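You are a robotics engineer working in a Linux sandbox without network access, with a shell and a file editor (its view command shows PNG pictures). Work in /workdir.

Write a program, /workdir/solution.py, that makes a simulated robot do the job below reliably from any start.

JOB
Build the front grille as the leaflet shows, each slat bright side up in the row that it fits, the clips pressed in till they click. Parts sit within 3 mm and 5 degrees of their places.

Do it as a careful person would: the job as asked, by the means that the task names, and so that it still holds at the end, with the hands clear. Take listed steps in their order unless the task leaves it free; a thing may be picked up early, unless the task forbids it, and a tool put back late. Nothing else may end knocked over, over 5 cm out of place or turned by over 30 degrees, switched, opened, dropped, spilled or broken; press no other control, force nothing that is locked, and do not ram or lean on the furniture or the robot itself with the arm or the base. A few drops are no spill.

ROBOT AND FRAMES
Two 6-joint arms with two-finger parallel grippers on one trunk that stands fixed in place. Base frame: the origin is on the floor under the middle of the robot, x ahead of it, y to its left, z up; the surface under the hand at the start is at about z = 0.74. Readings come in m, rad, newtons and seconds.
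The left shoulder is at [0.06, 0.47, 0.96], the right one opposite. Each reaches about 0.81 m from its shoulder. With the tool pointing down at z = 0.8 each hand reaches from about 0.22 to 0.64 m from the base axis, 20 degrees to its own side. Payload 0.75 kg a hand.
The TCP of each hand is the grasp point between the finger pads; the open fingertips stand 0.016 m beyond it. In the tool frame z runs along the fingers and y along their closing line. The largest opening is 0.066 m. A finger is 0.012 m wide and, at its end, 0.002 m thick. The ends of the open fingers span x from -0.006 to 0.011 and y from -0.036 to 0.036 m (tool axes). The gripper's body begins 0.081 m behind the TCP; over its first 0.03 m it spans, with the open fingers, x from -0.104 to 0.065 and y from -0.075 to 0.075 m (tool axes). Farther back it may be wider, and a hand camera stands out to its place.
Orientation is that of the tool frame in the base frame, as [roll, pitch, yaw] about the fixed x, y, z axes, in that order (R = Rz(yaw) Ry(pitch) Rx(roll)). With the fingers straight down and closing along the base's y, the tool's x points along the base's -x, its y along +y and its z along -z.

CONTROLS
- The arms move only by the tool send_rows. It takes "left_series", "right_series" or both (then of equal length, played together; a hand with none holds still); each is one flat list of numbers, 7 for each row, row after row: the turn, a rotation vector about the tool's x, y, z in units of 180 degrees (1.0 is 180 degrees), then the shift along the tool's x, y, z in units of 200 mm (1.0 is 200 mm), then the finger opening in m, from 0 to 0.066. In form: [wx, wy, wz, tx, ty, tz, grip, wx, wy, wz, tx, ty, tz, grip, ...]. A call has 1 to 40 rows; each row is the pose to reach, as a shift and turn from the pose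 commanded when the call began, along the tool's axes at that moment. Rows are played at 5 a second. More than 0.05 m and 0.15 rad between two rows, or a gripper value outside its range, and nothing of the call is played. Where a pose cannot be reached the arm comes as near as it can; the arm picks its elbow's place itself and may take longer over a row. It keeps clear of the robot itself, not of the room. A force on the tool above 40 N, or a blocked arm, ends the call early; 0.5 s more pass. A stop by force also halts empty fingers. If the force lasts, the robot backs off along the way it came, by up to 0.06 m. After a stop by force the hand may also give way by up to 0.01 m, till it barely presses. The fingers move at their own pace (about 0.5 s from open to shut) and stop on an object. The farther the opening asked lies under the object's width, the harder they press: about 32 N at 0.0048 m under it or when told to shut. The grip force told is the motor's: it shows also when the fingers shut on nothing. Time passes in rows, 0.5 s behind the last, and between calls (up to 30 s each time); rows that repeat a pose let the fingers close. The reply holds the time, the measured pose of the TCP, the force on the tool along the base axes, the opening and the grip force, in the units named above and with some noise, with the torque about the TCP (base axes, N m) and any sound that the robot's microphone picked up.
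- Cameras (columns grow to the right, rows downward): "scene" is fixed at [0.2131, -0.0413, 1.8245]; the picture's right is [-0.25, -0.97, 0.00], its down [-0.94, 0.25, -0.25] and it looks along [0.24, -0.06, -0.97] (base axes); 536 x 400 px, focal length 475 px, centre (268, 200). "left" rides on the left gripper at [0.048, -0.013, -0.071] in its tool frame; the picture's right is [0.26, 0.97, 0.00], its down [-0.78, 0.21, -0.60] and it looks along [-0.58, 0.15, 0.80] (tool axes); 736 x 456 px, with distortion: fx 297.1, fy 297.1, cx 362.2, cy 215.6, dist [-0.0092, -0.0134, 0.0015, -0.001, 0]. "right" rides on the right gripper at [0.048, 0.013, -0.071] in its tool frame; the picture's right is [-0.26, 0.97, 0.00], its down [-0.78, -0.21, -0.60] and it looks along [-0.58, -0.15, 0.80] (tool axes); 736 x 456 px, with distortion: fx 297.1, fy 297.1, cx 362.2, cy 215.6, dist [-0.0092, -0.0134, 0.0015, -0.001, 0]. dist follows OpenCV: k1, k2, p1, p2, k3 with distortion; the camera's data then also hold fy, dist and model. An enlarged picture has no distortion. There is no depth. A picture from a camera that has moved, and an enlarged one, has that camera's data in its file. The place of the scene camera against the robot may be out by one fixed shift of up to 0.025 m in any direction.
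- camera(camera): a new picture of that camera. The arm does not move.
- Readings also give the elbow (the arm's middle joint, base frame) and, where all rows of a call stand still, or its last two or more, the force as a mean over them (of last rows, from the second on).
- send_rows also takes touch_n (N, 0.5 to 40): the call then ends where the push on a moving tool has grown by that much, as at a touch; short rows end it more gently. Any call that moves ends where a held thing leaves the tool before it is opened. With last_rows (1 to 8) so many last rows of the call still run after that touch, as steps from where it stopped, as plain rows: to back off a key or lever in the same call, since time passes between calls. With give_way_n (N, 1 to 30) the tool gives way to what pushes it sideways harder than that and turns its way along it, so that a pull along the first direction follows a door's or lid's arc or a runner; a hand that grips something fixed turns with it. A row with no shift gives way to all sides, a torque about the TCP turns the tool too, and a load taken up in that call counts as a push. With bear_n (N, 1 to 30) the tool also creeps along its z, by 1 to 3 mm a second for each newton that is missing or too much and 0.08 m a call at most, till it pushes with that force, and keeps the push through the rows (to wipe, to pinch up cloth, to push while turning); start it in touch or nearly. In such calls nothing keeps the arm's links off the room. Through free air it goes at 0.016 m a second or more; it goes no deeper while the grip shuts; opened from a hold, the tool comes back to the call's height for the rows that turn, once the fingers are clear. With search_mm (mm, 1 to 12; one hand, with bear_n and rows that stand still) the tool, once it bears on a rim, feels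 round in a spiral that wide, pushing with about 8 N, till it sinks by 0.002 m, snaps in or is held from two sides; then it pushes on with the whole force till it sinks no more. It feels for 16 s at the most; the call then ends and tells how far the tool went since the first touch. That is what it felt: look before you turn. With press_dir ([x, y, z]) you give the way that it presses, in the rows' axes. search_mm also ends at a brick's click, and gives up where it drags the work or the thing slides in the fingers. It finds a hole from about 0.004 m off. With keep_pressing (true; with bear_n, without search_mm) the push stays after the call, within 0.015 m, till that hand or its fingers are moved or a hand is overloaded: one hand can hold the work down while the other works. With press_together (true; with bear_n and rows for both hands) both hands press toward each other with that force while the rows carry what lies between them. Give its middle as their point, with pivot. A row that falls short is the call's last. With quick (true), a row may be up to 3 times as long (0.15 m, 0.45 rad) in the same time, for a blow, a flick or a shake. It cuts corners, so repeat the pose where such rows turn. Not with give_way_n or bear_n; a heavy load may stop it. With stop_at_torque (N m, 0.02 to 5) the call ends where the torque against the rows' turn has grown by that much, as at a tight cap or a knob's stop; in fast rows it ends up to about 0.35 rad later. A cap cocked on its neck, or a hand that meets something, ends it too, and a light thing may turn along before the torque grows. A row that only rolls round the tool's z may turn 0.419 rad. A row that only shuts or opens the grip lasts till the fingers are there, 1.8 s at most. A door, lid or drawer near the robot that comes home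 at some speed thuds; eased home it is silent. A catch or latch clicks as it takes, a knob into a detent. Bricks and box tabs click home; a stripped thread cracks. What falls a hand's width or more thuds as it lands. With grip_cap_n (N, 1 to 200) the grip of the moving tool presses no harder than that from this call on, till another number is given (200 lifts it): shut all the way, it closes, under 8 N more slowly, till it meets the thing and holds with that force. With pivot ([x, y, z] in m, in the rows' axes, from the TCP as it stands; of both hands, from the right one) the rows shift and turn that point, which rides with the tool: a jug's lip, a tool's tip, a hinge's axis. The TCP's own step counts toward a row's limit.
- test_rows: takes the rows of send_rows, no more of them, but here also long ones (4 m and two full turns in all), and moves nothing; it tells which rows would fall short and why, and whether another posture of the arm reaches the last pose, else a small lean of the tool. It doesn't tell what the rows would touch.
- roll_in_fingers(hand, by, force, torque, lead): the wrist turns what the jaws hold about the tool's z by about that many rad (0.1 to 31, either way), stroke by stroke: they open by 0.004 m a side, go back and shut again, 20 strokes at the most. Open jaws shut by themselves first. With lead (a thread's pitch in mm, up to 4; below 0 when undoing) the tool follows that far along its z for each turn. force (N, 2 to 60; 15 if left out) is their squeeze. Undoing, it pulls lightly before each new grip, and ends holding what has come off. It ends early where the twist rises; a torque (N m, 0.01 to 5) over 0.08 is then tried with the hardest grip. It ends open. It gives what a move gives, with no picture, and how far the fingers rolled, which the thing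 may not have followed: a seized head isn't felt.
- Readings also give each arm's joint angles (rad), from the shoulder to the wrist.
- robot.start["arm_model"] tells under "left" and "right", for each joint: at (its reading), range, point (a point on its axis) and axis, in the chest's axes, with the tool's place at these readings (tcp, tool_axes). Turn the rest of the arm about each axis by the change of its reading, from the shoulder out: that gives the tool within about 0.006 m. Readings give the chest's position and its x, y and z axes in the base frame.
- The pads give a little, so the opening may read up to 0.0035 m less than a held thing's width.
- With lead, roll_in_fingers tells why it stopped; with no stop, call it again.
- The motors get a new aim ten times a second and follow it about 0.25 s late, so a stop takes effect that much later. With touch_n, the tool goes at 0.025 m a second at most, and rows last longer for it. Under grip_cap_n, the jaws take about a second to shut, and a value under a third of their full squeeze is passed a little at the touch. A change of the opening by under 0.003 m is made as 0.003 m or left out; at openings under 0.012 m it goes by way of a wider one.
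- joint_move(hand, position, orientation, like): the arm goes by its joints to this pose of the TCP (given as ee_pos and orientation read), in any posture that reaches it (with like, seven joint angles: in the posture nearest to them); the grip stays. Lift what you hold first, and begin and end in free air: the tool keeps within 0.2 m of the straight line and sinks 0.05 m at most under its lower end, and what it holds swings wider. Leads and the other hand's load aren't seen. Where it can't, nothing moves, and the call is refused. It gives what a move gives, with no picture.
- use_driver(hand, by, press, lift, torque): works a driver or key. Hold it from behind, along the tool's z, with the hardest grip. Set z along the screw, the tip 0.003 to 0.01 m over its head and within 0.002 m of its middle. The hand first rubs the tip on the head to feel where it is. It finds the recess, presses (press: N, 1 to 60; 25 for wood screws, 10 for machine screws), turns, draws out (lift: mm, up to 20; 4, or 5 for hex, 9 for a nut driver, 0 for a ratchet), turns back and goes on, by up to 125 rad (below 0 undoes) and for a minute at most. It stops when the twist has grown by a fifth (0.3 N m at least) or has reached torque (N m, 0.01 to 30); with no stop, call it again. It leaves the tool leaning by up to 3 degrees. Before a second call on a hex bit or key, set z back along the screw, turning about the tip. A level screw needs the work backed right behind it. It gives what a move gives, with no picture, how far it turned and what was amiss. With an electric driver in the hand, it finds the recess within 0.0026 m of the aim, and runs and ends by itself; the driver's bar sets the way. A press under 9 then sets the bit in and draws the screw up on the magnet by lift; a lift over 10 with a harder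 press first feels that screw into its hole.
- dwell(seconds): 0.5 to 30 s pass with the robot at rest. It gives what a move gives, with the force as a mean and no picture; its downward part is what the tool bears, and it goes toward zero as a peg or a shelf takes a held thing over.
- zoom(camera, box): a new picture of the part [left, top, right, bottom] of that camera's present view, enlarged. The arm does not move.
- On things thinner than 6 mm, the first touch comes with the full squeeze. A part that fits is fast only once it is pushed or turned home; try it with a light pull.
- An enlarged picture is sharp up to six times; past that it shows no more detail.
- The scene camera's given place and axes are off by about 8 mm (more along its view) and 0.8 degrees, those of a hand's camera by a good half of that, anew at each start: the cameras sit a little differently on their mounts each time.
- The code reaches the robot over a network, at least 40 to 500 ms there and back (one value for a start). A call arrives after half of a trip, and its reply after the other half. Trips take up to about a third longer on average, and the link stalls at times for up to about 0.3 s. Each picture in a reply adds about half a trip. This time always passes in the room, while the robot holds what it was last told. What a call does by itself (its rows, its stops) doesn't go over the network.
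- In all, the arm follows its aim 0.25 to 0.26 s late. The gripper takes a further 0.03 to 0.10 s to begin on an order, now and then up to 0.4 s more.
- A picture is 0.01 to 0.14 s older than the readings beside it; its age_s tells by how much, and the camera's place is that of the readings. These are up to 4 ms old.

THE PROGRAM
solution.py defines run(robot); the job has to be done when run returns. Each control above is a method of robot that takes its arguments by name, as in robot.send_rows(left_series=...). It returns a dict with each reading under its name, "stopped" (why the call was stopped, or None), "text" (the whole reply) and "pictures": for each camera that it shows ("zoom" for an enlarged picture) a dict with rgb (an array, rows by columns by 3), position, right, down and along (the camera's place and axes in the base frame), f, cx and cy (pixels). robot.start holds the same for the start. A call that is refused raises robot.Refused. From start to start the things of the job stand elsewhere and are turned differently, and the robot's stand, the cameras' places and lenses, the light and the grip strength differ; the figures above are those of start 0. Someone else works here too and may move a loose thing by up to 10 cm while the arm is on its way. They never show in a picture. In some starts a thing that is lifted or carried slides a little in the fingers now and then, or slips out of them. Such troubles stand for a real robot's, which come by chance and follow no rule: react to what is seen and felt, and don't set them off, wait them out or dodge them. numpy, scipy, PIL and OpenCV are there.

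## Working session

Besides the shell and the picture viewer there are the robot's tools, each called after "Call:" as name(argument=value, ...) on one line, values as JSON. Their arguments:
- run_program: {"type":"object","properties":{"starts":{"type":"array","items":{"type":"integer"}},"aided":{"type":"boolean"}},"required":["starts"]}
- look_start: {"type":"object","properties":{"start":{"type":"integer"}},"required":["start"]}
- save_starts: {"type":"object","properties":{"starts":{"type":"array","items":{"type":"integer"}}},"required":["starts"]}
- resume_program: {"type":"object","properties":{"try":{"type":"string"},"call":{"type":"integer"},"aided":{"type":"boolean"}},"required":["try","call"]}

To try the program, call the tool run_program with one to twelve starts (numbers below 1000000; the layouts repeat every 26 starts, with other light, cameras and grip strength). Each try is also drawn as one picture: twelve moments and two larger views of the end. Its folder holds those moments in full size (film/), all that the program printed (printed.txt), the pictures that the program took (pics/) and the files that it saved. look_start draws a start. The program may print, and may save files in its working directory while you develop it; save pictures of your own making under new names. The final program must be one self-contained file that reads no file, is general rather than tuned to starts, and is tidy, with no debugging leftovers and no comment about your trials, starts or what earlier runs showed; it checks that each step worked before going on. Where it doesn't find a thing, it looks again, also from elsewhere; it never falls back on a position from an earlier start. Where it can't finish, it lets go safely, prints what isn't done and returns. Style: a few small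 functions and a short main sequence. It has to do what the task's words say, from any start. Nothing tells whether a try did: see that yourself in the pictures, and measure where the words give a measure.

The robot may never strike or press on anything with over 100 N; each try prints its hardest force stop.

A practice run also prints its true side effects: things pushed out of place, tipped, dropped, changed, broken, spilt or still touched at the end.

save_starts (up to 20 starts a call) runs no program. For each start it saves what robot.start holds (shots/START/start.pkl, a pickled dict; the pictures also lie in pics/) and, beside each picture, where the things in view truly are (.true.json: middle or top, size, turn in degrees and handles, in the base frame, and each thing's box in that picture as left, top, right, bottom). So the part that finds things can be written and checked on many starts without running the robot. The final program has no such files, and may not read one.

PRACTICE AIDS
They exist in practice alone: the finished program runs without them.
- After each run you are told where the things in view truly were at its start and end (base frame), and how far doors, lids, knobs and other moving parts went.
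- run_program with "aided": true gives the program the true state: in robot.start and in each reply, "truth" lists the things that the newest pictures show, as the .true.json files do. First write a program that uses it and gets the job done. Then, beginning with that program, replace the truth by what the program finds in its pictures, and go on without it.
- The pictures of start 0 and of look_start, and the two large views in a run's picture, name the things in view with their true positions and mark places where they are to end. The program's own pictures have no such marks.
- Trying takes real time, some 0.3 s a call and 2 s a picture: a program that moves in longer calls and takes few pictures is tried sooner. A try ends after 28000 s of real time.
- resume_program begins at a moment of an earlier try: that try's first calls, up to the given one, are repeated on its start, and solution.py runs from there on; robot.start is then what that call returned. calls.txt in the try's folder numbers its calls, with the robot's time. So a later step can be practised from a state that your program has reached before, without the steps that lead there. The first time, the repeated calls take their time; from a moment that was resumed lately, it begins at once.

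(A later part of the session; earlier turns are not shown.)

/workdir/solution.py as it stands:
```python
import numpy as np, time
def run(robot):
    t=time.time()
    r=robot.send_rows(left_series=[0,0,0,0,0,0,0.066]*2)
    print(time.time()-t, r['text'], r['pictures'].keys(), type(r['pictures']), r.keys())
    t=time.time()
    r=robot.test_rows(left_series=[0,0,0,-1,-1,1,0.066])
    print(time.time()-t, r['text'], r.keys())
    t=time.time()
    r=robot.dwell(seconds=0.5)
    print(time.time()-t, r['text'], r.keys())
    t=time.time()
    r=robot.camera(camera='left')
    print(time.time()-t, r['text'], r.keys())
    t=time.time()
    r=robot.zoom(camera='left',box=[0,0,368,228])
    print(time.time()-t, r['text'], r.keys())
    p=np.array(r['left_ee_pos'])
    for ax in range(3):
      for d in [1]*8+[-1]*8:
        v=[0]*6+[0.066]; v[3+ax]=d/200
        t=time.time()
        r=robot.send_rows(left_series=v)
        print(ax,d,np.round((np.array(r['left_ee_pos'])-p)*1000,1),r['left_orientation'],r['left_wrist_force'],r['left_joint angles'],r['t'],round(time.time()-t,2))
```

```bash
cd /workdir; cat $(ls -d runs/* | tail -1)/printed.txt;  ls $(ls -d runs/* | tail -1)/pics | wc -l
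```

```text
0.47969770431518555 t: 1.1
left_ee_pos: [0.343, 0.0837, 1.0052]
left_orientation: [3.123, -0.016, 3.136]
left_wrist_force: [-1.6, 2.8, -1.7]
left_mean force: [-1.87, 2.07, -1.41]
left_ft_torque: [-0.03, -0.07, 0.03]
left_grip_width: 0.0659
left_finger_force: 0.0
left_joint angles: [0.937, 0.449, 0.0, 1.121, 0.002, 1.599, 0.932]
left_elbow: [0.169, 0.322, 1.2039]
right_ee_pos: [0.3215, -0.2676, 1.07]
right_orientation: [-3.133, -0.016, -3.14]
right_wrist_force: [-1.8, 0.0, -1.2]
right_mean force: [-1.3, -0.5, -1.08]
right_ft_torque: [-0.03, -0.09, -0.06]
right_grip_width: 0.0659
right_finger_force: 0.1
right_joint angles: [0.658, -0.084, 0.0, 1.635, 0.002, 1.607, 0.656]
right_elbow: [0.087, -0.4491, 1.2638]
left joints allow a turn about the tool's z of: [3.84, -2.094]
chest position: [-0.0, 0.0001, 0.96]
chest axes: [[1.0, 0.0, 0.0], [0.0, 1.0, 0.0], [0.0, 0.0, 1.0]] dict_keys([]) <class 'dict'> dict_keys(['stopped', 'text', 't', 'left_ee_pos', 'left_orientation', 'left_wrist_force', 'left_mean force', 'left_ft_torque', 'left_grip_width', 'left_finger_force', 'left_joint angles', 'left_elbow', 'right_ee_pos', 'right_orientation', 'right_wrist_force', 'right_mean force', 'right_ft_torque', 'right_grip_width', 'right_finger_force', 'right_joint angles', 'right_elbow', "left joints allow a turn about the tool's z of", 'chest position', 'chest axes', 'pictures'])
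0.1754293441772461 left hand would fall short: row 1 (row 1: the arm is stretched; short by 0.227 m and 0.0 rad; no clear posture reaches the last pose from here) dict_keys(['stopped', 'text', 'left hand would fall short', 'pictures'])
0.518855094909668 t: 2.6
left_ee_pos: [0.3431, 0.0837, 1.0053]
left_orientation: [3.123, -0.016, 3.136]
left_wrist_force: [-1.4, 1.5, -1.6]
left_mean force: [-1.6, 2.17, -1.14]
left_ft_torque: [-0.03, -0.05, 0.0]
left_grip_width: 0.0659
left_finger_force: 0.0
left_joint angles: [0.937, 0.449, 0.0, 1.119, 0.002, 1.599, 0.932]
left_elbow: [0.169, 0.322, 1.2039]
right_ee_pos: [0.3216, -0.2676, 1.07]
right_orientation: [-3.133, -0.016, -3.14]
right_wrist_force: [-0.9, -0.8, -0.2]
right_mean force: [-1.15, -0.62, -0.82]
right_ft_torque: [-0.05, -0.08, -0.07]
right_grip_width: 0.0659
right_finger_force: 0.1
right_joint angles: [0.658, -0.084, 0.0, 1.635, 0.002, 1.607, 0.654]
right_elbow: [0.087, -0.4491, 1.2638]
chest position: [-0.0, 0.0001, 0.96]
chest axes: [[1.0, 0.0, 0.0], [0.0, 1.0, 0.0], [0.0, 0.0, 1.0]] dict_keys(['stopped', 'text', 't', 'left_ee_pos', 'left_orientation', 'left_wrist_force', 'left_mean force', 'left_ft_torque', 'left_grip_width', 'left_finger_force', 'left_joint angles', 'left_elbow', 'right_ee_pos', 'right_orientation', 'right_wrist_force', 'right_mean force', 'right_ft_torque', 'right_grip_width', 'right_finger_force', 'right_joint angles', 'right_elbow', 'chest position', 'chest axes', 'pictures'])
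0.7098913192749023 taken dict_keys(['stopped', 'text', 'taken', 'pictures'])
0.648209810256958 1.78 times; it has an f, cx and cy of its own dict_keys(['stopped', 'text', '1.78 times; it has an f, cx and cy of its own', 'pictures'])
Traceback (most recent call last):
  File "solution.py", line 18, in run
    p=np.array(r['left_ee_pos'])
               ~^^^^^^^^^^^^^^^
KeyError: 'left_ee_pos'
10
```

```bash
cd /workdir; python3 -c "
import pickle,numpy as np
from scipy.spatial.transform import Rotation as Ro
np.set_printoptions(precision=4,suppress=True,linewidth=200)
for s in range(26):
    d=pickle.load(open(f'shots/{s}/start.pkl','rb'))
    o=[s,d['chest position'],d['arm_model']['left']['point'][1],np.round(d['left_ee_pos'],2),np.round(d['right_ee_pos'],2)]
    p=d['pictures']['scene']; o+=[np.round(p['position'],2),p['f'],p['rgb'].shape[:2]]
    for h in ['left']:
        p=d['pictures'][h]; R=Ro.from_euler('xyz',d[h+'_orientation']).as_matrix()
        o+=[R.T@(p['position']-d[h+'_ee_pos']),np.round(R.T@p['along'],3),p['f'],p['cx'],p['cy'],p['rgb'].shape[:2]]
    print(*o)
print(d['pictures']['left']['dist'],d['pictures']['right']['dist'],d['pictures']['right']['f'])
"
```

```text
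0 [-0.0, 0.0001, 0.96] [0.06, 0.47, 0.0] [0.34 0.08 1.01] [ 0.32 -0.27  1.07] [ 0.21 -0.04  1.82] 475.0 (400, 536) [ 0.0468 -0.0125 -0.0719] [-0.575  0.153  0.804] 297.1 362.2 215.6 (456, 736)
1 [0.0001, -0.0001, 0.9602] [0.06, 0.47, 0.0] [0.35 0.06 0.97] [ 0.35 -0.23  1.06] [0.19 0.11 1.83] 463.3 (400, 536) [ 0.0485 -0.0134 -0.0712] [-0.577  0.151  0.803] 297.1 362.2 215.6 (456, 736)
2 [-0.0002, 0.0001, 0.9602] [0.06, 0.47, 0.0] [0.33 0.12 1.05] [ 0.32 -0.14  1.03] [ 0.32 -0.47  1.9 ] 310.5 (400, 536) [ 0.0475 -0.0138 -0.0716] [-0.577  0.152  0.803] 297.1 362.2 215.6 (456, 736)
3 [-0.0001, 0.0001, 0.9601] [0.06, 0.47, 0.0] [0.29 0.04 1.06] [ 0.28 -0.75  1.03] [0.21 0.57 1.68] 322.8 (400, 536) [ 0.0486 -0.0137 -0.0715] [-0.577  0.156  0.802] 297.1 362.2 215.6 (456, 736)
4 [0.0001, -0.0001, 0.96] [0.06, 0.47, 0.0] [0.29 0.04 1.08] [ 0.43 -0.3   0.98] [ 0.19 -0.1   1.94] 479.4 (400, 536) [ 0.0492 -0.0126 -0.0714] [-0.576  0.151  0.804] 297.1 362.2 215.6 (456, 736)
5 [0.0, -0.0001, 0.96] [0.06, 0.47, 0.0] [0.34 0.08 0.98] [ 0.42 -0.31  0.99] [ 0.1  -0.05  2.14] 549.5 (400, 536) [ 0.0472 -0.0123 -0.0712] [-0.578  0.152  0.802] 297.1 362.2 215.6 (456, 736)
6 [0.0002, -0.0001, 0.9599] [0.06, 0.47, 0.0] [0.28 0.06 1.05] [ 0.36 -0.22  1.07] [0.32 0.31 1.82] 311.6 (400, 536) [ 0.0449 -0.0119 -0.0689] [-0.577  0.151  0.803] 297.1 362.2 215.6 (456, 736)
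7 [0.0001, -0.0001, 0.9601] [0.06, 0.47, 0.0] [0.33 0.13 1.02] [ 0.37 -0.2   0.97] [0.17 0.22 1.91] 409.2 (400, 536) [ 0.0474 -0.012  -0.0714] [-0.578  0.154  0.801] 297.1 362.2 215.6 (456, 736)
8 [-0.0001, 0.0, 0.9599] [0.06, 0.47, 0.0] [0.39 0.14 0.98] [ 0.37 -0.2   1.04] [ 0.3  -0.89  1.45] 483.5 (400, 536) [ 0.0468 -0.0124 -0.0714] [-0.578  0.153  0.801] 297.1 362.2 215.6 (456, 736)
9 [0.0002, 0.0001, 0.9601] [0.06, 0.47, 0.0] [0.36 0.21 1.05] [ 0.27 -0.1   1.06] [ 0.07 -0.04  2.2 ] 549.5 (400, 536) [ 0.0486 -0.0135 -0.0714] [-0.577  0.153  0.802] 297.1 362.2 215.6 (456, 736)
10 [0.0001, -0.0001, 0.9598] [0.06, 0.47, 0.0] [0.46 0.34 1.01] [ 0.34 -0.1   1.02] [ 0.08 -0.09  2.25] 549.5 (400, 536) [ 0.0492 -0.0126 -0.0716] [-0.577  0.152  0.803] 297.1 362.2 215.6 (456, 736)
11 [-0.0001, 0.0, 0.9599] [0.06, 0.47, 0.0] [0.34 0.09 1.02] [ 0.37 -0.32  1.04] [-0.2   0.18  1.59] 549.5 (400, 536) [ 0.0471 -0.013  -0.0716] [-0.577  0.154  0.802] 297.1 362.2 215.6 (456, 736)
12 [-0.0003, 0.0001, 0.9601] [0.06, 0.47, 0.0] [0.33 0.14 1.04] [ 0.31 -0.17  1.07] [0.2  0.18 1.92] 382.4 (400, 536) [ 0.0471 -0.0125 -0.0718] [-0.575  0.153  0.804] 297.1 362.2 215.6 (456, 736)
13 [-0.0001, 0.0002, 0.96] [0.06, 0.47, 0.0] [0.37 0.29 1.03] [ 0.35 -0.06  1.01] [0.07 0.31 2.15] 549.5 (400, 536) [ 0.0472 -0.0131 -0.0714] [-0.576  0.153  0.803] 297.1 362.2 215.6 (456, 736)
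14 [-0.0001, -0.0001, 0.96] [0.06, 0.47, 0.0] [0.33 0.11 1.01] [ 0.37 -0.18  1.  ] [ 0.18 -0.03  1.94] 416.0 (400, 536) [ 0.0473 -0.0136 -0.0715] [-0.577  0.153  0.802] 297.1 362.2 215.6 (456, 736)
15 [0.0001, 0.0001, 0.9599] [0.06, 0.47, 0.0] [0.4  0.26 1.02] [ 0.28 -0.07  1.07] [0.03 0.17 2.25] 549.5 (400, 536) [ 0.0473 -0.0121 -0.0713] [-0.577  0.151  0.802] 297.1 362.2 215.6 (456, 736)
16 [0.0001, -0.0001, 0.96] [0.06, 0.47, 0.0] [0.35 0.04 0.98] [ 0.36 -0.27  1.06] [0.12 0.07 2.17] 549.5 (400, 536) [ 0.0488 -0.0113 -0.0717] [-0.577  0.152  0.802] 297.1 362.2 215.6 (456, 736)
17 [0.0001, -0.0, 0.96] [0.06, 0.47, 0.0] [0.34 0.11 0.98] [ 0.43 -0.3   0.98] [0.16 0.11 1.86] 466.5 (400, 536) [ 0.0471 -0.0121 -0.0716] [-0.576  0.152  0.803] 297.1 362.2 215.6 (456, 736)
18 [-0.0001, -0.0, 0.96] [0.06, 0.47, 0.0] [0.36 0.21 1.03] [ 0.34 -0.1   1.  ] [0.12 0.2  1.86] 526.0 (400, 536) [ 0.0475 -0.0134 -0.0716] [-0.577  0.153  0.803] 297.1 362.2 215.6 (456, 736)
19 [0.0001, 0.0, 0.9599] [0.06, 0.47, 0.0] [0.33 0.14 1.01] [ 0.38 -0.17  0.97] [0.22 0.09 1.89] 482.4 (400, 536) [ 0.0489 -0.0125 -0.0714] [-0.577  0.152  0.802] 297.1 362.2 215.6 (456, 736)
20 [-0.0001, 0.0, 0.9601] [0.06, 0.47, 0.0] [0.39 0.15 0.97] [ 0.36 -0.22  1.06] [0.16 0.09 2.23] 549.5 (400, 536) [ 0.0474 -0.0119 -0.0715] [-0.577  0.153  0.802] 297.1 362.2 215.6 (456, 736)
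21 [0.0001, 0.0001, 0.9598] [0.06, 0.47, 0.0] [0.35 0.06 0.99] [ 0.35 -0.23  1.05] [ 0.23 -0.15  1.92] 418.5 (400, 536) [ 0.0473 -0.0121 -0.0717] [-0.575  0.154  0.803] 297.1 362.2 215.6 (456, 736)
22 [-0.0001, 0.0, 0.9599] [0.06, 0.47, 0.0] [0.32 0.16 1.03] [ 0.34 -0.7   1.06] [0.26 0.22 1.93] 330.5 (400, 536) [ 0.0483 -0.0137 -0.0713] [-0.576  0.154  0.803] 297.1 362.2 215.6 (456, 736)
23 [0.0001, -0.0001, 0.9602] [0.06, 0.47, 0.0] [0.32 0.16 1.08] [ 0.33 -0.13  1.05] [0.13 0.13 1.91] 454.5 (400, 536) [ 0.0481 -0.0141 -0.0716] [-0.576  0.153  0.803] 297.1 362.2 215.6 (456, 736)
24 [-0.0, -0.0001, 0.96] [0.06, 0.47, 0.0] [0.32 0.15 1.04] [ 0.31 -0.18  1.08] [0.1  0.01 2.23] 549.5 (400, 536) [ 0.0479 -0.0136 -0.0712] [-0.577  0.153  0.802] 297.1 362.2 215.6 (456, 736)
25 [-0.0001, 0.0001, 0.96] [0.06, 0.47, 0.0] [0.33 0.14 1.01] [ 0.33 -0.13  1.01] [-0.    0.6   2.05] 516.7 (400, 536) [ 0.0489 -0.0122 -0.0714] [-0.577  0.152  0.803] 297.1 362.2 215.6 (456, 736)
[-0.0092 -0.0134  0.0015 -0.001   0.    ] [-0.0092 -0.0134  0.0015 -0.001   0.    ] 297.1
```

```bash
cd /workdir; mkdir -p dev; cat > dev/base0.py <<'EOF'
import numpy as np, time, pickle, cv2
from scipy.spatial.transform import Rotation as Rot
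np.set_printoptions(precision=4,suppress=True,linewidth=200)
def rx(a): c,s=np.cos(a),np.sin(a); return np.array([[1,0,0],[0,c,-s],[0,s,c]])
def ry(a): c,s=np.cos(a),np.sin(a); return np.array([[c,0,s],[0,1,0],[-s,0,c]])
def rz(a): c,s=np.cos(a),np.sin(a); return np.array([[c,-s,0],[s,c,0],[0,0,1]])
def pose(R=np.eye(3),p=(0,0,0)):
    T=np.eye(4); T[:3,:3]=R; T[:3,3]=p; return T
inv=np.linalg.inv
def rotvec(R): return Rot.from_matrix(R).as_rotvec()
def expm(w): return Rot.from_rotvec(w).as_matrix()
DOWN=np.diag([-1.,1,-1])
FL=np.array([[0,0,1.],[0,1,0],[-1,0,0]])
LO=np.array([-3.054,-1.815,0.035,-3.054,-1.832,-3.054]); HI=np.array([3.054,1.221,3.106,3.054,2.199,3.054])
SH={'left':np.array([0.06,0.47,0.96]),'right':np.array([0.06,-0.47,0.96])}
def canon(h,q):
    s=-1 if h=='left' else 1
    return np.array([s*q[0],q[1],q[3],s*q[4],q[5],s*q[6]])
def uncanon(h,c):
    s=-1 if h=='left' else 1
    return [s*c[0],c[1],0,c[2],s*c[3],c[4],s*c[5]]
def fk(h,c):
    R=rz(c[0])@ry(c[1]); p=SH[h]+R@[0.06,0,0.3]
    R=R@ry(c[2]-np.pi/2); p=p+R[:,0]*0.3
    R=R@rx(c[3])@ry(c[4])@rx(c[5])
    return pose(R@FL,p+R[:,0]*0.1997)
def ik(h,T):
    w=T[:3,3]-0.1997*T[:3,2]-SH[h]
    r=np.hypot(w[0],w[1]); d=np.hypot(r,w[2]); L=np.hypot(0.06,0.3)
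    if d>L+0.3-1e-4 or d<0.05: return []
    a=np.arccos((L*L+d*d-0.09)/(2*L*d)); b=np.arccos((L*L+0.09-d*d)/(2*L*0.3))
    c0=np.arctan2(w[1],w[0]); c1=np.arctan2(r,w[2])-a-np.arctan2(0.06,0.3); c2=np.pi-b+np.arctan2(0.06,0.3)
    M=(rz(c0)@ry(c1+c2-np.pi/2)).T@T[:3,:3]@FL.T
    out=[]
    for s in (1,-1):
        c=np.array([c0,c1,c2,np.arctan2(s*M[1,0],-s*M[2,0]),s*np.arccos(np.clip(M[0,0],-1,1)),np.arctan2(s*M[0,1],s*M[0,2])])
        if (c>LO).all() and (c<HI).all(): out.append(c)
    return out
def tool(p,yaw=0,lean=0,leandir=0):
    """yaw, lean, leandir in degrees"""
    a=np.radians(leandir)
    return pose(expm(np.radians(lean)*np.array([np.sin(a),-np.cos(a),0]))@rz(np.radians(yaw))@DOWN,p)
class Rig:
    def __init__(s,robot):
        s.robot=robot; s.r=robot.start; s.cmd={h:s.meas(h) for h in SH}; s.grip={h:0.066 for h in SH}; s.log=[]
    def meas(s,h): return pose(Rot.from_euler('xyz',s.r[h+'_orientation']).as_matrix(),s.r[h+'_ee_pos'])
    def q(s,h): return canon(h,s.r[h+'_joint angles'])
    def rows(s,h,Ts,grips=None,**kw):
        for k in range(0,len(Ts),40):
            v=[]
            for i,T in enumerate(Ts[k:k+40]):
                D=inv(s.cmd[h])@T
                v+=list(rotvec(D[:3,:3])/np.pi)+list(D[:3,3]/0.2)+[s.grip[h] if grips is None else grips[k+i]]
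            s.r=s.robot.send_rows(**{h+'_series':[float(x) for x in v]},**kw)
            s.cmd[h]=T
            if s.r['stopped']: print('STOP',s.r['stopped']); s.cmd[h]=s.meas(h); break
        return s.r
    def line(s,A,B,step=0.03,turn=0.12):
        w=rotvec(B[:3,:3]@A[:3,:3].T); d=B[:3,3]-A[:3,3]
        n=max(1,int(np.ceil(max(np.linalg.norm(d)/step,np.linalg.norm(w)/turn))))
        return [pose(expm(w*t)@A[:3,:3],A[:3,3]+d*t) for t in np.arange(1,n+1)/n]
    def move(s,h,T,step=0.03,hold=1,**kw):
        return s.rows(h,s.line(s.cmd[h],T,step)+[T]*hold,**kw)
    def setgrip(s,h,g,n=3,**kw):
        s.grip[h]=g; return s.rows(h,[s.cmd[h]]*n,**kw)
    def err(s,h,T=None):
        T=s.cmd[h] if T is None else T; M=s.meas(h)
        return np.r_[(M[:3,3]-T[:3,3])*1000,np.degrees(rotvec(M[:3,:3]@T[:3,:3].T))].round(2)
    def shot(s,cam,box=None,tag=''):
        r=s.robot.camera(camera=cam) if box is None else s.robot.zoom(camera=cam,box=[int(b) for b in box])
        p=dict(r['pictures'][cam if box is None else 'zoom'])
        p.update(cam=cam,tag=tag,read={k:v for k,v in s.r.items() if k not in('pictures','text')},truth=r.get('truth'),cmd=dict(s.cmd))
        s.log.append(p); return p
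    def save(s,name='log.pkl'): pickle.dump(s.log,open(name,'wb'))
EOF
cat dev/base0.py - > solution.py <<'EOF'
def run(robot):
    g=Rig(robot); h='right'
    print(g.meas(h),fk(h,g.q(h)),g.q(h),ik(h,g.meas(h)))
    g.move('left',tool([0.25,0.55,1.05],0)); print(g.err('left'))
    T=tool([0.39,-0.15,0.85],0)
    g.move(h,T); print(g.err(h))
    for i in range(3):
        g.r=robot.dwell(seconds=1); print('dwell',g.err(h))
    for ax in range(3):
      for d in [1]*8+[-1]*10+[1]*2:
        C=g.cmd[h].copy(); C[ax,3]+=d/1000
        g.move(h,C,hold=0)
        print(ax,round((C[ax,3]-T[ax,3])*1000),g.err(h,T),g.r[h+'_wrist_force'],g.q(h)-ik(h,C)[0],g.r['t'])
    for ax in (2,0):
      for d in [1]*6+[-1]*8+[1]*2:
        C=g.cmd[h].copy(); C[:3,:3]=expm(np.eye(3)[ax]*np.radians(0.4*d))@C[:3,:3]
        g.move(h,C,hold=0)
        print('rot',ax,np.degrees(rotvec(C[:3,:3]@T[:3,:3].T))[ax].round(1),g.err(h,T),g.r[h+'_wrist_force'],g.q(h)-ik(h,C)[0],g.r['t'])
EOF
```

```text
(no output)
```

Call:
run_program(starts=[0], aided=true)

```text
start 0: the program ran to its end; ended at 102 s after 97 calls; force stops 0; side effects: none; picture: runs/005_start0/film.png
truly, at the start (base frame, m): grille frame middle [0.389, -0.15, 0.755], turned 94.0 degrees; shortest grille slat middle [0.495, 0.14, 0.76], turned 6.0 degrees; short grille slat middle [0.482, 0.259, 0.76], turned 6.0 degrees; medium grille slat middle [0.5, 0.1, 0.76], turned 6.0 degrees; long grille slat middle [0.491, 0.18, 0.76], turned 6.0 degrees; longest grille slat middle [0.486, 0.22, 0.76], turned 6.0 degrees; grille surround middle [0.455, -0.505, 0.747], turned -176.0 degrees; push clip middle [0.567, 0.02, 0.747], turned -119.0 degrees; push clip middle [0.57, -0.123, 0.766], turned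 -90.0 degrees; push clip middle [0.57, -0.195, 0.752], turned 171.0 degrees; push clip middle [0.646, -0.171, 0.747], turned -7.0 degrees; slat rest middle [0.491, 0.18, 0.746], turned 6.0 degrees; clip stand middle [0.57, -0.15, 0.757], turned -90.0 degrees
truly, at the end (base frame, m): grille frame middle [0.389, -0.15, 0.755], turned 94.0 degrees; shortest grille slat middle [0.495, 0.14, 0.76], turned 6.0 degrees; short grille slat middle [0.482, 0.259, 0.76], turned 6.0 degrees; medium grille slat middle [0.5, 0.1, 0.76], turned 6.0 degrees; long grille slat middle [0.491, 0.18, 0.76], turned 6.0 degrees; longest grille slat middle [0.486, 0.22, 0.76], turned 6.0 degrees; grille surround middle [0.455, -0.505, 0.747], turned -176.0 degrees; push clip middle [0.567, 0.02, 0.747], turned -119.0 degrees; push clip middle [0.57, -0.123, 0.766], turned -90.0 degrees; push clip middle [0.57, -0.195, 0.752], turned 171.0 degrees; push clip middle [0.646, -0.171, 0.747], turned -7.0 degrees; clip stand middle [0.57, -0.15, 0.757], turned -90.0 degrees; slat rest middle [0.491, 0.18, 0.746], turned 6.0 degrees; leaflet middle [0.824, -0.105, 0.873], turned -84.0 degrees
[1.9, 2.2, -1.5] [ 0.001   0.0097 -0.0082 -0.005   0.0049  0.001 ] 82.7
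rot 2 -0.4 [ 0.5   0.2  -2.1  -0.32  0.23 -0.02] [1.8, 2.0, -0.8] [ 0.001   0.0097 -0.0082 -0.002   0.0049 -0.006 ] 83.7
rot 2 -0.8 [ 0.2   0.6  -2.1  -0.32  0.23 -0.09] [3.3, 2.3, -0.1] [ 0.001   0.0097 -0.0082  0.      0.0049 -0.013 ] 84.7
rot 2 -0.4 [ 0.2   0.5  -2.1  -0.32  0.23 -0.09] [2.8, 2.9, 0.1] [ 0.001   0.0097 -0.0082  0.      0.0049 -0.006 ] 85.6
rot 2 -0.0 [ 0.9  -0.4  -2.   -0.38 -0.    0.09] [-1.4, -1.6, -0.8] [ 0.001   0.0097 -0.0082 -0.005   0.0049  0.001 ] 86.6
rot 0 0.4 [ 0.4   0.6  -2.   -0.21  0.11  0.03] [1.1, 1.9, -0.2] [ 0.0032  0.0125 -0.0132 -0.0058  0.0109  0.006 ] 87.6
rot 0 0.8 [-0.1   2.6  -2.7   0.49  0.17  0.03] [4.2, 3.7, 0.0] [ 0.0054  0.0153 -0.0151 -0.0016  0.0069  0.004 ] 88.6
rot 0 1.2 [-0.2   2.5  -2.8   0.49  0.17  0.03] [3.5, 5.0, -0.3] [ 0.0066  0.017  -0.02   -0.0075  0.0118  0.0092] 89.5
rot 0 1.6 [-0.4   2.6  -4.9   1.12  0.29  0.2 ] [5.1, 5.6, -1.7] [ 0.0048  0.0198 -0.0159 -0.0024  0.0087  0.0024] 90.5
rot 0 2.0 [-0.5   2.5  -4.9   1.12  0.29  0.09] [4.8, 6.0, -1.2] [ 0.007   0.0225 -0.0208 -0.0085  0.0135  0.0078] 91.5
rot 0 2.4 [-1.2   2.   -6.6   1.52  0.58  0.2 ] [6.7, 6.1, -2.3] [ 0.0062  0.0252 -0.0166 -0.0046  0.0114  0.0032] 92.5
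rot 0 2.0 [-1.6   1.5  -6.8   1.52  0.58  0.2 ] [3.2, 3.3, -2.4] [ 0.004   0.0205 -0.0088  0.0015  0.0035 -0.0022] 93.4
rot 0 1.6 [-2.4  -0.9  -6.7   0.78  0.92  0.09] [-1.0, -0.2, -3.1] [ 0.0018  0.0178 -0.0039  0.0026  0.0087 -0.0026] 94.4
rot 0 1.2 [-1.8  -2.3  -6.6   0.38  0.69  0.38] [-2.2, -2.9, -2.0] [-0.0004  0.015   0.     -0.0005  0.0038 -0.0078] 95.4
rot 0 0.8 [-1.2  -1.8  -4.7   0.38  0.8   0.2 ] [-3.5, -3.3, -1.5] [-0.0026  0.0123 -0.0021  0.0044  0.0049 -0.01  ] 96.3
rot 0 0.4 [-0.1  -4.1  -4.1  -0.32  0.46  0.09] [-3.4, -4.5, -1.9] [-0.0048  0.0095  0.0008 -0.0028  0.0049 -0.008 ] 97.3
rot 0 -0.0 [ 0.1  -3.9  -3.9  -0.32  0.46  0.09] [-2.9, -3.5, -1.3] [-0.007   0.0067  0.0058  0.003  -0.0021 -0.013 ] 98.3
rot 0 -0.4 [ 0.9  -3.9  -1.4  -0.78  0.4   0.03] [-5.1, -4.7, -0.5] [-0.0082  0.0038 -0.0002  0.0007  0.0049 -0.0089] 99.3
rot 0 -0.8 [ 0.6  -4.   -1.   -1.07  0.29 -0.09] [-3.4, -4.7, -0.5] [-0.0084  0.0009  0.0037 -0.0007  0.0039 -0.0067] 100.3
rot 0 -0.4 [ 0.7  -3.9  -0.9  -1.07  0.17 -0.09] [-4.6, -4.4, 0.0] [-0.0042  0.0038 -0.0012 -0.0063  0.0109 -0.0019] 101.3
rot 0 -0.0 [ 1.3  -1.2  -0.5  -0.32  0.23 -0.38] [-0.4, 0.5, -0.4] [-0.002   0.0067 -0.0082 -0.002   0.0089  0.003 ] 102.3
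```

```bash
cd /workdir; cat $(ls -d runs/* | tail -1)/printed.txt | tr -s ' '
```

```text
[[-0.9999 -0.0017 -0.014 0.3217]
 [-0.0016 0.9999 -0.0106 -0.2679]
 [ 0.014 -0.0106 -0.9998 1.0699]
 [ 0. 0. 0. 1. ]] [[-0.9999 -0.0021 -0.013 0.3221]
 [-0.0019 0.9999 -0.01 -0.2674]
 [ 0.013 -0.01 -0.9999 1.0702]
 [ 0. 0. 0. 1. ]] [ 0.658 -0.084 1.635 0. 1.607 0.656] [array([ 0.6575, -0.0853, 1.6376, 0.0001, 1.6068, 0.6558])]
[-3.3 -1.8 -6. -1.29 0.29 0.09]
[ 0.5 -4. -0.2 -0.38 0.29 -0.09]
dwell [ 0.7 -3.6 -0.1 -0.38 0.17 -0.09]
dwell [ 0.7 -3.3 -0.2 -0.38 0.17 -0.09]
dwell [ 0.8 -3. -0.1 -0.38 0.17 -0.09]
0 1 [ 0.9 -2.9 -0.1 -0.32 0.23 -0.09] [-2.6, -4.0, 1.3] [-0.0045 -0.0004 0.0025 -0.002 0.0054 -0.0005] 13.2
0 2 [ 1.4 -2.2 -0.1 -0.32 0.11 -0.09] [-5.9, -6.6, 0.8] [-0.003 -0.0015 0.0022 -0.002 0.0038 0.001 ] 14.2
0 3 [ 1.8 -1.8 -0.2 -0.32 0.11 -0.09] [-5.6, -6.3, 0.6] [ 0.0005 -0.0016 0.0029 -0.002 0.0042 0.0025] 15.1
0 4 [ 2.1 -1.4 -0.1 -0.32 0.11 -0.09] [-6.5, -5.2, 0.7] [ 0.002 -0.0018 0.0046 -0.002 0.0026 0.004 ] 16.1
0 5 [ 3.4 -0.5 0.4 -0.32 0.11 -0.09] [-6.4, -5.9, 1.4] [ 0.0015 -0.0009 -0.0007 -0.002 0.006 0.0055] 17.1
0 6 [ 3.7 -0.2 0.5 -0.32 0.11 -0.09] [-7.1, -5.6, 0.4] [ 0.003 -0.001 0.002 -0.002 0.0044 0.007 ] 18.0
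0 7 [ 4.6 0.6 0.7 -0.32 0.11 -0.09] [-5.9, -4.9, 0.5] [ 0.0045 -0.0012 -0.0002 -0.002 0.0068 0.0065] 19.0
0 8 [ 4.8 0.7 0.8 -0.32 0.11 -0.09] [-7.4, -4.6, 0.5] [ 0.006 -0.0033 0.0026 -0.002 0.0051 0.008 ] 20.0
0 7 [ 5. 0.8 0.9 -0.32 0.11 -0.09] [-6.4, -4.6, 0.6] [ 0.0045 -0.0012 -0.0012 -0.002 0.0068 0.0065] 20.9
0 6 [ 5.1 0.8 1. -0.32 0. -0.09] [-4.3, -3.0, 0.8] [ 0.003 0.003 -0.007 -0.002 0.0084 0.005 ] 21.9
0 5 [ 5.5 1.2 1. -0.09 -0.11 -0.09] [0.2, 0.8, 1.6] [ 0.0015 0.0051 -0.0107 -0.002 0.008 0.0035] 22.9
0 4 [ 5.5 1.2 0.9 -0.21 -0.11 -0.09] [0.4, 0.5, 0.6] [ 0. 0.0072 -0.0144 -0.002 0.0096 0.002 ] 23.9
0 3 [ 5.1 1. 0.1 -0.09 -0.11 -0.09] [2.7, 3.1, 1.0] [-0.0015 0.0094 -0.0151 -0.002 0.0072 0.0005] 24.9
0 2 [ 4.4 0.2 -0.9 -0.21 0. -0.09] [4.3, 3.7, 0.1] [-0.003 0.0115 -0.0148 -0.002 0.0078 -0.001 ] 25.8
0 1 [ 4. -0.1 -1.4 -0.26 0.11 -0.09] [4.4, 3.7, 0.2] [-0.0045 0.0136 -0.0165 -0.002 0.0094 -0.0025] 26.8
0 0 [ 3. -1.2 -2.6 -0.49 0.23 -0.09] [6.1, 3.5, -0.2] [-0.006 0.0157 -0.0152 -0.002 0.0089 -0.004 ] 27.8
0 -1 [ 2.1 -1.6 -3.7 -0.49 0.29 -0.2 ] [5.5, 4.1, -0.6] [-0.0075 0.0178 -0.0159 -0.002 0.0085 -0.0035] 28.8
0 -2 [ 1.2 -1.6 -4.2 -0.61 0.4 -0.2 ] [5.9, 5.0, -0.5] [-0.0071 0.0199 -0.0155 -0.002 0.0081 -0.0031] 29.8
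0 -1 [ 0.4 -2.3 -5. -0.72 0.4 -0.2 ] [1.6, 1.1, -1.2] [-0.0055 0.0158 -0.0089 -0.002 0.0065 -0.0015] 30.8
0 0 [ 0.4 -2.2 -4.9 -0.61 0.4 -0.2 ] [0.6, 0.3, -0.8] [-0.004 0.0137 -0.0052 -0.002 0.0049 -0. ] 31.8
1 1 [ 0.2 -2.4 -4.7 -0.72 0.52 -0.2 ] [-1.4, -2.3, -2.0] [-0.0056 0.0116 -0.0016 -0.003 0.0054 -0.0016] 32.7
1 2 [ 0.1 -2.4 -4.5 -0.72 0.52 -0.2 ] [-3.8, -3.4, -0.9] [-0.0051 0.0096 0.0009 -0.003 0.0059 -0.0031] 33.7
1 3 [ 0.5 -1.4 -3.4 -0.72 0.4 -0.2 ] [-3.2, -4.4, -0.9] [-0.0067 0.0075 0.0005 -0.003 0.0063 -0.0017] 34.7
1 4 [ 0.6 -0.7 -3.3 -0.61 0.4 -0.2 ] [-4.2, -4.7, -0.7] [-0.0062 0.0055 0.0041 -0.003 0.0048 -0.0032] 35.7
1 5 [ 1.1 0.9 -1.6 -0.49 0.29 -0.2 ] [-4.1, -4.9, -0.4] [-0.0068 0.0034 0.0007 -0.003 0.0062 -0.0028] 36.7
1 6 [ 1.1 1.5 -1.3 -0.49 0.17 -0.21] [-4.3, -5.4, 0.2] [-0.0083 0.0014 0.0024 -0.003 0.0047 -0.0023] 37.6
1 7 [ 1.5 3.4 0.1 -0.32 0.12 -0.21] [-5.4, -5.7, 1.2] [-0.0078 0.0013 -0.001 -0.003 0.0051 -0.0028] 38.6
1 8 [ 1.5 4.6 0.2 -0.32 0. -0.21] [-5.6, -7.7, 0.9] [-0.0054 -0.0008 -0.0003 -0.003 0.0055 -0.0024] 39.6
1 7 [ 1.6 4.8 0.3 -0.32 0. -0.21] [-3.4, -3.3, 0.5] [-0.0038 0.0023 -0.004 -0.003 0.0071 -0.0008] 40.6
1 6 [ 1.6 4.9 0.4 -0.32 0. -0.21] [-2.8, -2.5, 0.3] [-0.0023 0.0044 -0.0076 -0.003 0.0087 0.0007] 41.5
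1 5 [ 1.6 5. 0.4 -0.32 0. -0.21] [-0.7, -0.7, 1.7] [-0.0008 0.0064 -0.0113 -0.003 0.0102 0.0022] 42.5
1 4 [ 1.7 5.3 0.4 -0.21 0. -0.21] [2.5, 1.8, 2.2] [ 0.0008 0.0085 -0.0149 -0.003 0.0098 0.0038] 43.5
1 3 [ 1.9 5.4 0.3 -0.21 -0.11 -0.21] [2.2, 3.2, 0.4] [ 0.0023 0.0105 -0.0185 -0.003 0.0093 0.0053] 44.5
1 2 [ 1. 4.6 -0.7 -0.32 0. -0.21] [2.7, 3.0, 1.3] [ 0.0039 0.0126 -0.0191 -0.003 0.0089 0.0069] 45.5
1 1 [ 0.7 4. -1.5 -0.32 0.06 -0.21] [4.3, 5.2, 0.5] [ 0.0054 0.0146 -0.0186 -0.003 0.0104 0.0084] 46.5
1 0 [-0.3 3. -2.7 -0.38 0.23 -0.09] [4.3, 5.2, -1.3] [ 0.007 0.0167 -0.0172 -0.003 0.0109 0.008 ] 47.5
1 -1 [-1.2 1.2 -4.6 -0.61 0.4 -0.09] [5.5, 4.6, -2.0] [ 0.0065 0.0177 -0.0138 -0.003 0.0085 0.0085] 48.4
1 -2 [-1.2 -0.1 -5.2 -0.72 0.52 -0.09] [5.9, 6.8, -1.8] [ 0.0061 0.0197 -0.0133 -0.003 0.008 0.0081] 49.4
1 -1 [-1.2 -0.3 -5.2 -0.72 0.52 -0.09] [3.7, 5.2, -2.3] [ 0.0045 0.0177 -0.0098 -0.003 0.0065 0.0065] 50.4
1 0 [-1.2 -0.3 -5.1 -0.72 0.52 -0.09] [0.6, -0.3, -2.1] [ 0.003 0.0157 -0.0062 -0.003 0.0049 0.005 ] 51.4
2 1 [-1.3 -0.5 -5. -0.78 0.52 -0.09] [0.0, 0.5, -2.1] [ 0.003 0.0173 -0.0052 -0.003 0.0043 0.005 ] 52.4
2 2 [-1.6 -0.8 -5. -0.78 0.63 -0.09] [0.0, 0.8, -2.7] [ 0.003 0.0189 -0.0042 -0.003 0.0057 0.005 ] 53.4
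2 3 [-1.8 -1. -4.8 -0.89 0.63 -0.09] [2.0, 1.8, -3.4] [ 0.003 0.0205 -0.0032 -0.003 0.0041 0.005 ] 54.3
2 4 [-2.1 -1.3 -4.4 -1.01 0.8 -0.08] [0.5, 1.9, -2.6] [ 0.003 0.02 -0.0021 -0.003 0.0055 0.005 ] 55.3
2 5 [-2.2 -1.4 -4.2 -1.01 0.8 -0.08] [-0.3, 0.8, -3.2] [ 0.001 0.0216 -0.0011 -0.003 0.0029 0.005 ] 56.3
2 6 [-2.5 -1.8 -3.9 -1.12 0.92 -0.08] [-0.1, 0.5, -4.0] [ 0.001 0.0232 -0.002 -0.003 0.0033 0.005 ] 57.2
2 7 [-3.2 -2.3 -3.7 -1.29 0.98 -0.08] [-0.3, -0.6, -3.3] [ 0.001 0.0247 -0.001 -0.003 0.0066 0.005 ] 58.2
2 8 [-3.2 -2.4 -3. -1.29 1.09 -0.08] [-0.5, 0.4, -4.8] [ 0.001 0.0243 0.0001 -0.003 0.007 0.005 ] 59.2
2 7 [-2.8 -2.1 -2.5 -1.29 0.98 -0.08] [-1.0, 0.1, -3.7] [ 0.001 0.0227 -0.003 -0.003 0.0096 0.005 ] 60.2
2 6 [-2.5 -2. -2.2 -1.18 0.92 -0.08] [2.2, 2.8, -2.6] [ 0.001 0.0212 -0.004 -0.003 0.0103 0.005 ] 61.2
2 5 [-2.2 -1.8 -2. -1.12 0.92 -0.08] [0.6, -0.2, -2.5] [ 0.001 0.0196 -0.0051 -0.003 0.0119 0.005 ] 62.1
2 4 [-1.2 -1. -2. -0.89 0.57 -0.09] [2.4, 1.9, -1.4] [ 0.001 0.018 -0.0081 -0.003 0.0085 0.005 ] 63.1
2 3 [-0.7 -0.5 -1.9 -0.72 0.52 -0.09] [2.2, 2.6, -1.0] [ 0.001 0.0145 -0.0092 -0.003 0.0081 0.005 ] 64.1
2 2 [-0.8 -0.4 -1.6 -0.72 0.4 -0.09] [0.2, 1.3, -1.7] [ 0.001 0.0129 -0.0102 -0.003 0.0087 0.005 ] 65.1
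2 1 [-0.3 0. -1.6 -0.61 0.34 -0.09] [1.6, 2.2, -0.9] [ 0.001 0.0113 -0.0112 -0.003 0.0093 0.005 ] 66.1
2 0 [ 0.3 0.5 -1.8 -0.43 0.23 -0.09] [1.2, 1.8, 1.0] [ 0.001 0.0097 -0.0122 -0.003 0.0089 0.005 ] 67.0
2 -1 [ 0.5 0.6 -1.8 -0.43 0.11 -0.09] [1.1, 1.4, 0.5] [ 0.001 0.0081 -0.0112 -0.003 0.0095 0.005 ] 68.0
2 -2 [ 0.7 0.9 -1.9 -0.32 0.11 -0.09] [-0.3, 1.2, 0.8] [ 0.001 0.0064 -0.0122 -0.003 0.0101 0.005 ] 69.0
2 -1 [ 0.7 0.8 -1.9 -0.32 0.11 -0.09] [0.3, 1.6, -0.7] [ 0.001 0.0081 -0.0112 -0.003 0.0075 0.003 ] 70.0
2 0 [ 0.7 0.7 -1.9 -0.32 0.11 -0.09] [-0.2, 1.6, -1.3] [ 0.001 0.0097 -0.0102 -0.003 0.0049 0.003 ] 70.9
rot 2 0.4 [ 0. 0.1 -1.9 -0.49 0.29 0.32] [-1.3, -0.8, -0.5] [ 0.001 0.0097 -0.0102 -0.003 0.0109 0.003 ] 71.9
rot 2 0.8 [ 1.2 1. -1.7 -0.32 -0. 0.49] [4.5, 3.7, 0.4] [ 0.001 0.0097 -0.0102 -0.003 0.0039 0.0069] 72.9
rot 2 1.2 [ 0.5 0.2 -1.8 -0.38 0.11 0.84] [1.0, 1.1, -1.0] [ 0.001 0.0097 -0.0102 -0.003 0.0069 0.0079] 73.9
rot 2 1.6 [ 0.1 1. -1.9 -0.21 0.28 1.29] [0.7, 1.9, 0.8] [ 0.001 0.0097 -0.0102 0.002 0.0069 0.0049] 74.8
rot 2 2.0 [ 0.5 0.3 -1.9 -0.38 0.11 1.41] [1.9, 2.5, -0.2] [ 0.001 0.0097 -0.0102 -0.003 0.0069 0.0119] 75.8
rot 2 2.4 [ 0.2 1.1 -1.9 -0.21 0.28 2.38] [1.9, 2.5, 0.5] [ 0.001 0.0097 -0.0102 0.002 0.0049 -0.0001] 76.8
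rot 2 2.0 [ 0.7 0.4 -1.9 -0.44 0.11 2.21] [2.2, 0.3, -0.6] [ 0.001 0.0097 -0.0102 -0.003 0.0069 -0.0001] 77.8
rot 2 1.6 [ 0.6 0.3 -1.9 -0.44 0.11 2.21] [1.6, 0.8, -1.1] [ 0.001 0.0097 -0.0102 -0.003 0.0069 -0.0071] 78.8
rot 2 1.2 [ 0.3 1. -1.8 -0.21 0.28 1.7 ] [1.5, 1.6, 0.6] [ 0.001 0.0097 -0.0102 0.002 0.0049 -0.0091] 79.8
rot 2 0.8 [ 0.7 0.1 -2. -0.38 0.11 1.01] [2.2, 1.1, -1.1] [ 0.001 0.0097 -0.0102 -0.003 0.0049 -0.0021] 80.7
rot 2 0.4 [ 0.3 0.8 -2.1 -0.21 0.17 0.89] [2.2, 2.2, 0.6] [ 0.001 0.0097 -0.0082 0. 0.0049 -0.007 ] 81.7
rot 2 -0.0 [ 0.9 -0.2 -2.1 -0.38 -0. 0.09] [1.9, 2.2, -1.5] [ 0.001 0.0097 -0.0082 -0.005 0.0049 0.001 ] 82.7
rot 2 -0.4 [ 0.5 0.2 -2.1 -0.32 0.23 -0.02] [1.8, 2.0, -0.8] [ 0.001 0.0097 -0.0082 -0.002 0.0049 -0.006 ] 83.7
rot 2 -0.8 [ 0.2 0.6 -2.1 -0.32 0.23 -0.09] [3.3, 2.3, -0.1] [ 0.001 0.0097 -0.0082 0. 0.0049 -0.013 ] 84.7
rot 2 -0.4 [ 0.2 0.5 -2.1 -0.32 0.23 -0.09] [2.8, 2.9, 0.1] [ 0.001 0.0097 -0.0082 0. 0.0049 -0.006 ] 85.6
rot 2 -0.0 [ 0.9 -0.4 -2. -0.38 -0. 0.09] [-1.4, -1.6, -0.8] [ 0.001 0.0097 -0.0082 -0.005 0.0049 0.001 ] 86.6
rot 0 0.4 [ 0.4 0.6 -2. -0.21 0.11 0.03] [1.1, 1.9, -0.2] [ 0.0032 0.0125 -0.0132 -0.0058 0.0109 0.006 ] 87.6
rot 0 0.8 [-0.1 2.6 -2.7 0.49 0.17 0.03] [4.2, 3.7, 0.0] [ 0.0054 0.0153 -0.0151 -0.0016 0.0069 0.004 ] 88.6
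rot 0 1.2 [-0.2 2.5 -2.8 0.49 0.17 0.03] [3.5, 5.0, -0.3] [ 0.0066 0.017 -0.02 -0.0075 0.0118 0.0092] 89.5
rot 0 1.6 [-0.4 2.6 -4.9 1.12 0.29 0.2 ] [5.1, 5.6, -1.7] [ 0.0048 0.0198 -0.0159 -0.0024 0.0087 0.0024] 90.5
rot 0 2.0 [-0.5 2.5 -4.9 1.12 0.29 0.09] [4.8, 6.0, -1.2] [ 0.007 0.0225 -0.0208 -0.0085 0.0135 0.0078] 91.5
rot 0 2.4 [-1.2 2. -6.6 1.52 0.58 0.2 ] [6.7, 6.1, -2.3] [ 0.0062 0.0252 -0.0166 -0.0046 0.0114 0.0032] 92.5
rot 0 2.0 [-1.6 1.5 -6.8 1.52 0.58 0.2 ] [3.2, 3.3, -2.4] [ 0.004 0.0205 -0.0088 0.0015 0.0035 -0.0022] 93.4
rot 0 1.6 [-2.4 -0.9 -6.7 0.78 0.92 0.09] [-1.0, -0.2, -3.1] [ 0.0018 0.0178 -0.0039 0.0026 0.0087 -0.0026] 94.4
rot 0 1.2 [-1.8 -2.3 -6.6 0.38 0.69 0.38] [-2.2, -2.9, -2.0] [-0.0004 0.015 0. -0.0005 0.0038 -0.0078] 95.4
rot 0 0.8 [-1.2 -1.8 -4.7 0.38 0.8 0.2 ] [-3.5, -3.3, -1.5] [-0.0026 0.0123 -0.0021 0.0044 0.0049 -0.01 ] 96.3
rot 0 0.4 [-0.1 -4.1 -4.1 -0.32 0.46 0.09] [-3.4, -4.5, -1.9] [-0.0048 0.0095 0.0008 -0.0028 0.0049 -0.008 ] 97.3
rot 0 -0.0 [ 0.1 -3.9 -3.9 -0.32 0.46 0.09] [-2.9, -3.5, -1.3] [-0.007 0.0067 0.0058 0.003 -0.0021 -0.013 ] 98.3
rot 0 -0.4 [ 0.9 -3.9 -1.4 -0.78 0.4 0.03] [-5.1, -4.7, -0.5] [-0.0082 0.0038 -0.0002 0.0007 0.0049 -0.0089] 99.3
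rot 0 -0.8 [ 0.6 -4. -1. -1.07 0.29 -0.09] [-3.4, -4.7, -0.5] [-0.0084 0.0009 0.0037 -0.0007 0.0039 -0.0067] 100.3
rot 0 -0.4 [ 0.7 -3.9 -0.9 -1.07 0.17 -0.09] [-4.6, -4.4, 0.0] [-0.0042 0.0038 -0.0012 -0.0063 0.0109 -0.0019] 101.3
rot 0 -0.0 [ 1.3 -1.2 -0.5 -0.32 0.23 -0.38] [-0.4, 0.5, -0.4] [-0.002 0.0067 -0.0082 -0.002 0.0089 0.003 ] 102.3
```

```bash
cd /workdir; cat dev/base0.py - > solution.py <<'EOF'
def run(robot):
    g=Rig(robot); h='right'
    g.move('left',tool([0.22,0.62,1.1],0))
    g.move('right',tool([0.22,-0.62,1.1],0))
    g.shot('scene',tag='s')
    for box in ([205,185,295,300],[300,160,390,260],[205,160,390,300],[370,75,490,235],[75,135,200,300],[180,110,320,214],[200,230,290,297],[210,180,300,247]):
        g.shot('scene',box,tag='sz')
    for p,yaw in (([0.39,-0.15,0.98],0),([0.39,-0.15,0.88],0),([0.39,-0.15,0.80],45),([0.39,-0.15,0.80],90),([0.39,-0.10,0.88],90),([0.39,-0.25,0.80],90),([0.39,-0.25,0.80],0),([0.39,-0.25,0.80],-90),([0.39,-0.15,0.80],-90),([0.39,-0.15,0.95],-90)):
        g.move(h,tool(p,yaw)); g.shot(h,tag='r')
    g.move(h,tool([0.39,-0.15,0.82],0))
    for w in (0.066,0.04,0.02,0.01,0):
        g.setgrip(h,w,5); g.shot(h,tag='f'); g.shot(h,[230,100,500,267],tag='fz')
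    g.save()
EOF
```

```text
(no output)
```

Call:
run_program(starts=[0], aided=true)

```text
start 0: the program ran to its end; ended at 61 s after 47 calls; force stops 0; side effects: none; picture: runs/006_start0/film.png
truly, at the start (base frame, m): grille frame middle [0.389, -0.15, 0.755], turned 94.0 degrees; shortest grille slat middle [0.495, 0.14, 0.76], turned 6.0 degrees; short grille slat middle [0.482, 0.259, 0.76], turned 6.0 degrees; medium grille slat middle [0.5, 0.1, 0.76], turned 6.0 degrees; long grille slat middle [0.491, 0.18, 0.76], turned 6.0 degrees; longest grille slat middle [0.486, 0.22, 0.76], turned 6.0 degrees; grille surround middle [0.455, -0.505, 0.747], turned -176.0 degrees; push clip middle [0.567, 0.02, 0.747], turned -119.0 degrees; push clip middle [0.57, -0.123, 0.766], turned -90.0 degrees; push clip middle [0.57, -0.195, 0.752], turned 171.0 degrees; push clip middle [0.646, -0.171, 0.747], turned -7.0 degrees; slat rest middle [0.491, 0.18, 0.746], turned 6.0 degrees; clip stand middle [0.57, -0.15, 0.757], turned -90.0 degrees
truly, at the end (base frame, m): grille frame middle [0.389, -0.15, 0.755], turned 94.0 degrees; shortest grille slat middle [0.495, 0.14, 0.76], turned 6.0 degrees; short grille slat middle [0.482, 0.259, 0.76], turned 6.0 degrees; medium grille slat middle [0.5, 0.1, 0.76], turned 6.0 degrees; long grille slat middle [0.491, 0.18, 0.76], turned 6.0 degrees; longest grille slat middle [0.486, 0.22, 0.76], turned 6.0 degrees; grille surround middle [0.455, -0.505, 0.747], turned -176.0 degrees; push clip middle [0.567, 0.02, 0.747], turned -119.0 degrees; push clip middle [0.57, -0.123, 0.766], turned -90.0 degrees; push clip middle [0.57, -0.195, 0.752], turned 171.0 degrees; push clip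 middle [0.646, -0.171, 0.747], turned -7.0 degrees; clip stand middle [0.57, -0.15, 0.757], turned -90.0 degrees; slat rest middle [0.491, 0.18, 0.746], turned 6.0 degrees; leaflet middle [0.824, -0.105, 0.873], turned -84.0 degrees
```

```bash
cd /workdir; ls $(ls -d runs/* | tail -1); cat > dev/u.py <<'EOF'
import pickle,glob,cv2,numpy as np,sys
np.set_printoptions(precision=4,suppress=True,linewidth=200)
def last(n=1): return sorted(glob.glob('/workdir/runs/*'),key=lambda s:int(s.split('/')[-1].split('_')[0]))[-n]
def rundir(n): return glob.glob('/workdir/runs/%03d_*'%n)[0]
def load(n=None,name='log.pkl'): return pickle.load(open((last() if n is None else rundir(n))+'/'+name,'rb'))
def gam(i,g=0.6): return (255*(i/255.)**g).astype('uint8')
def mont(ims,cols,name='m',scale=1,g=0.6,labels=None):
    H=max(i.shape[0] for i in ims); W=max(i.shape[1] for i in ims)
    rows=(len(ims)+cols-1)//cols; out=np.zeros((rows*H,cols*W,3),'uint8')
    for k,i in enumerate(ims):
        if i.ndim==2: i=np.dstack([i]*3)
        i=np.ascontiguousarray(gam(np.clip(i,0,255),g)[:,:,::-1])
        cv2.putText(i,str(k if labels is None else labels[k]),(4,16),0,0.55/min(1,scale)**.5,(0,255,0),1)
        out[k//cols*H:k//cols*H+i.shape[0],k%cols*W:k%cols*W+i.shape[1]]=i
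    if scale!=1: out=cv2.resize(out,None,fx=scale,fy=scale,interpolation=cv2.INTER_AREA if scale<1 else cv2.INTER_CUBIC)
    cv2.imwrite(f'/workdir/tmp/{name}.png',out)
EOF
cd dev; python3 -c "
from u import *
L=load()
mont([p['rgb'] for p in L if p['tag']=='r'],3,'a',0.75)
mont([p['rgb'] for p in L if p['tag'][0]=='f'][:2]+[p['rgb'] for p in L if p['tag'][0]=='f'][6:],2,'b')
"
```

```text
calls.txt
film
film.png
log.pkl
pics
printed.txt
solution.py
```

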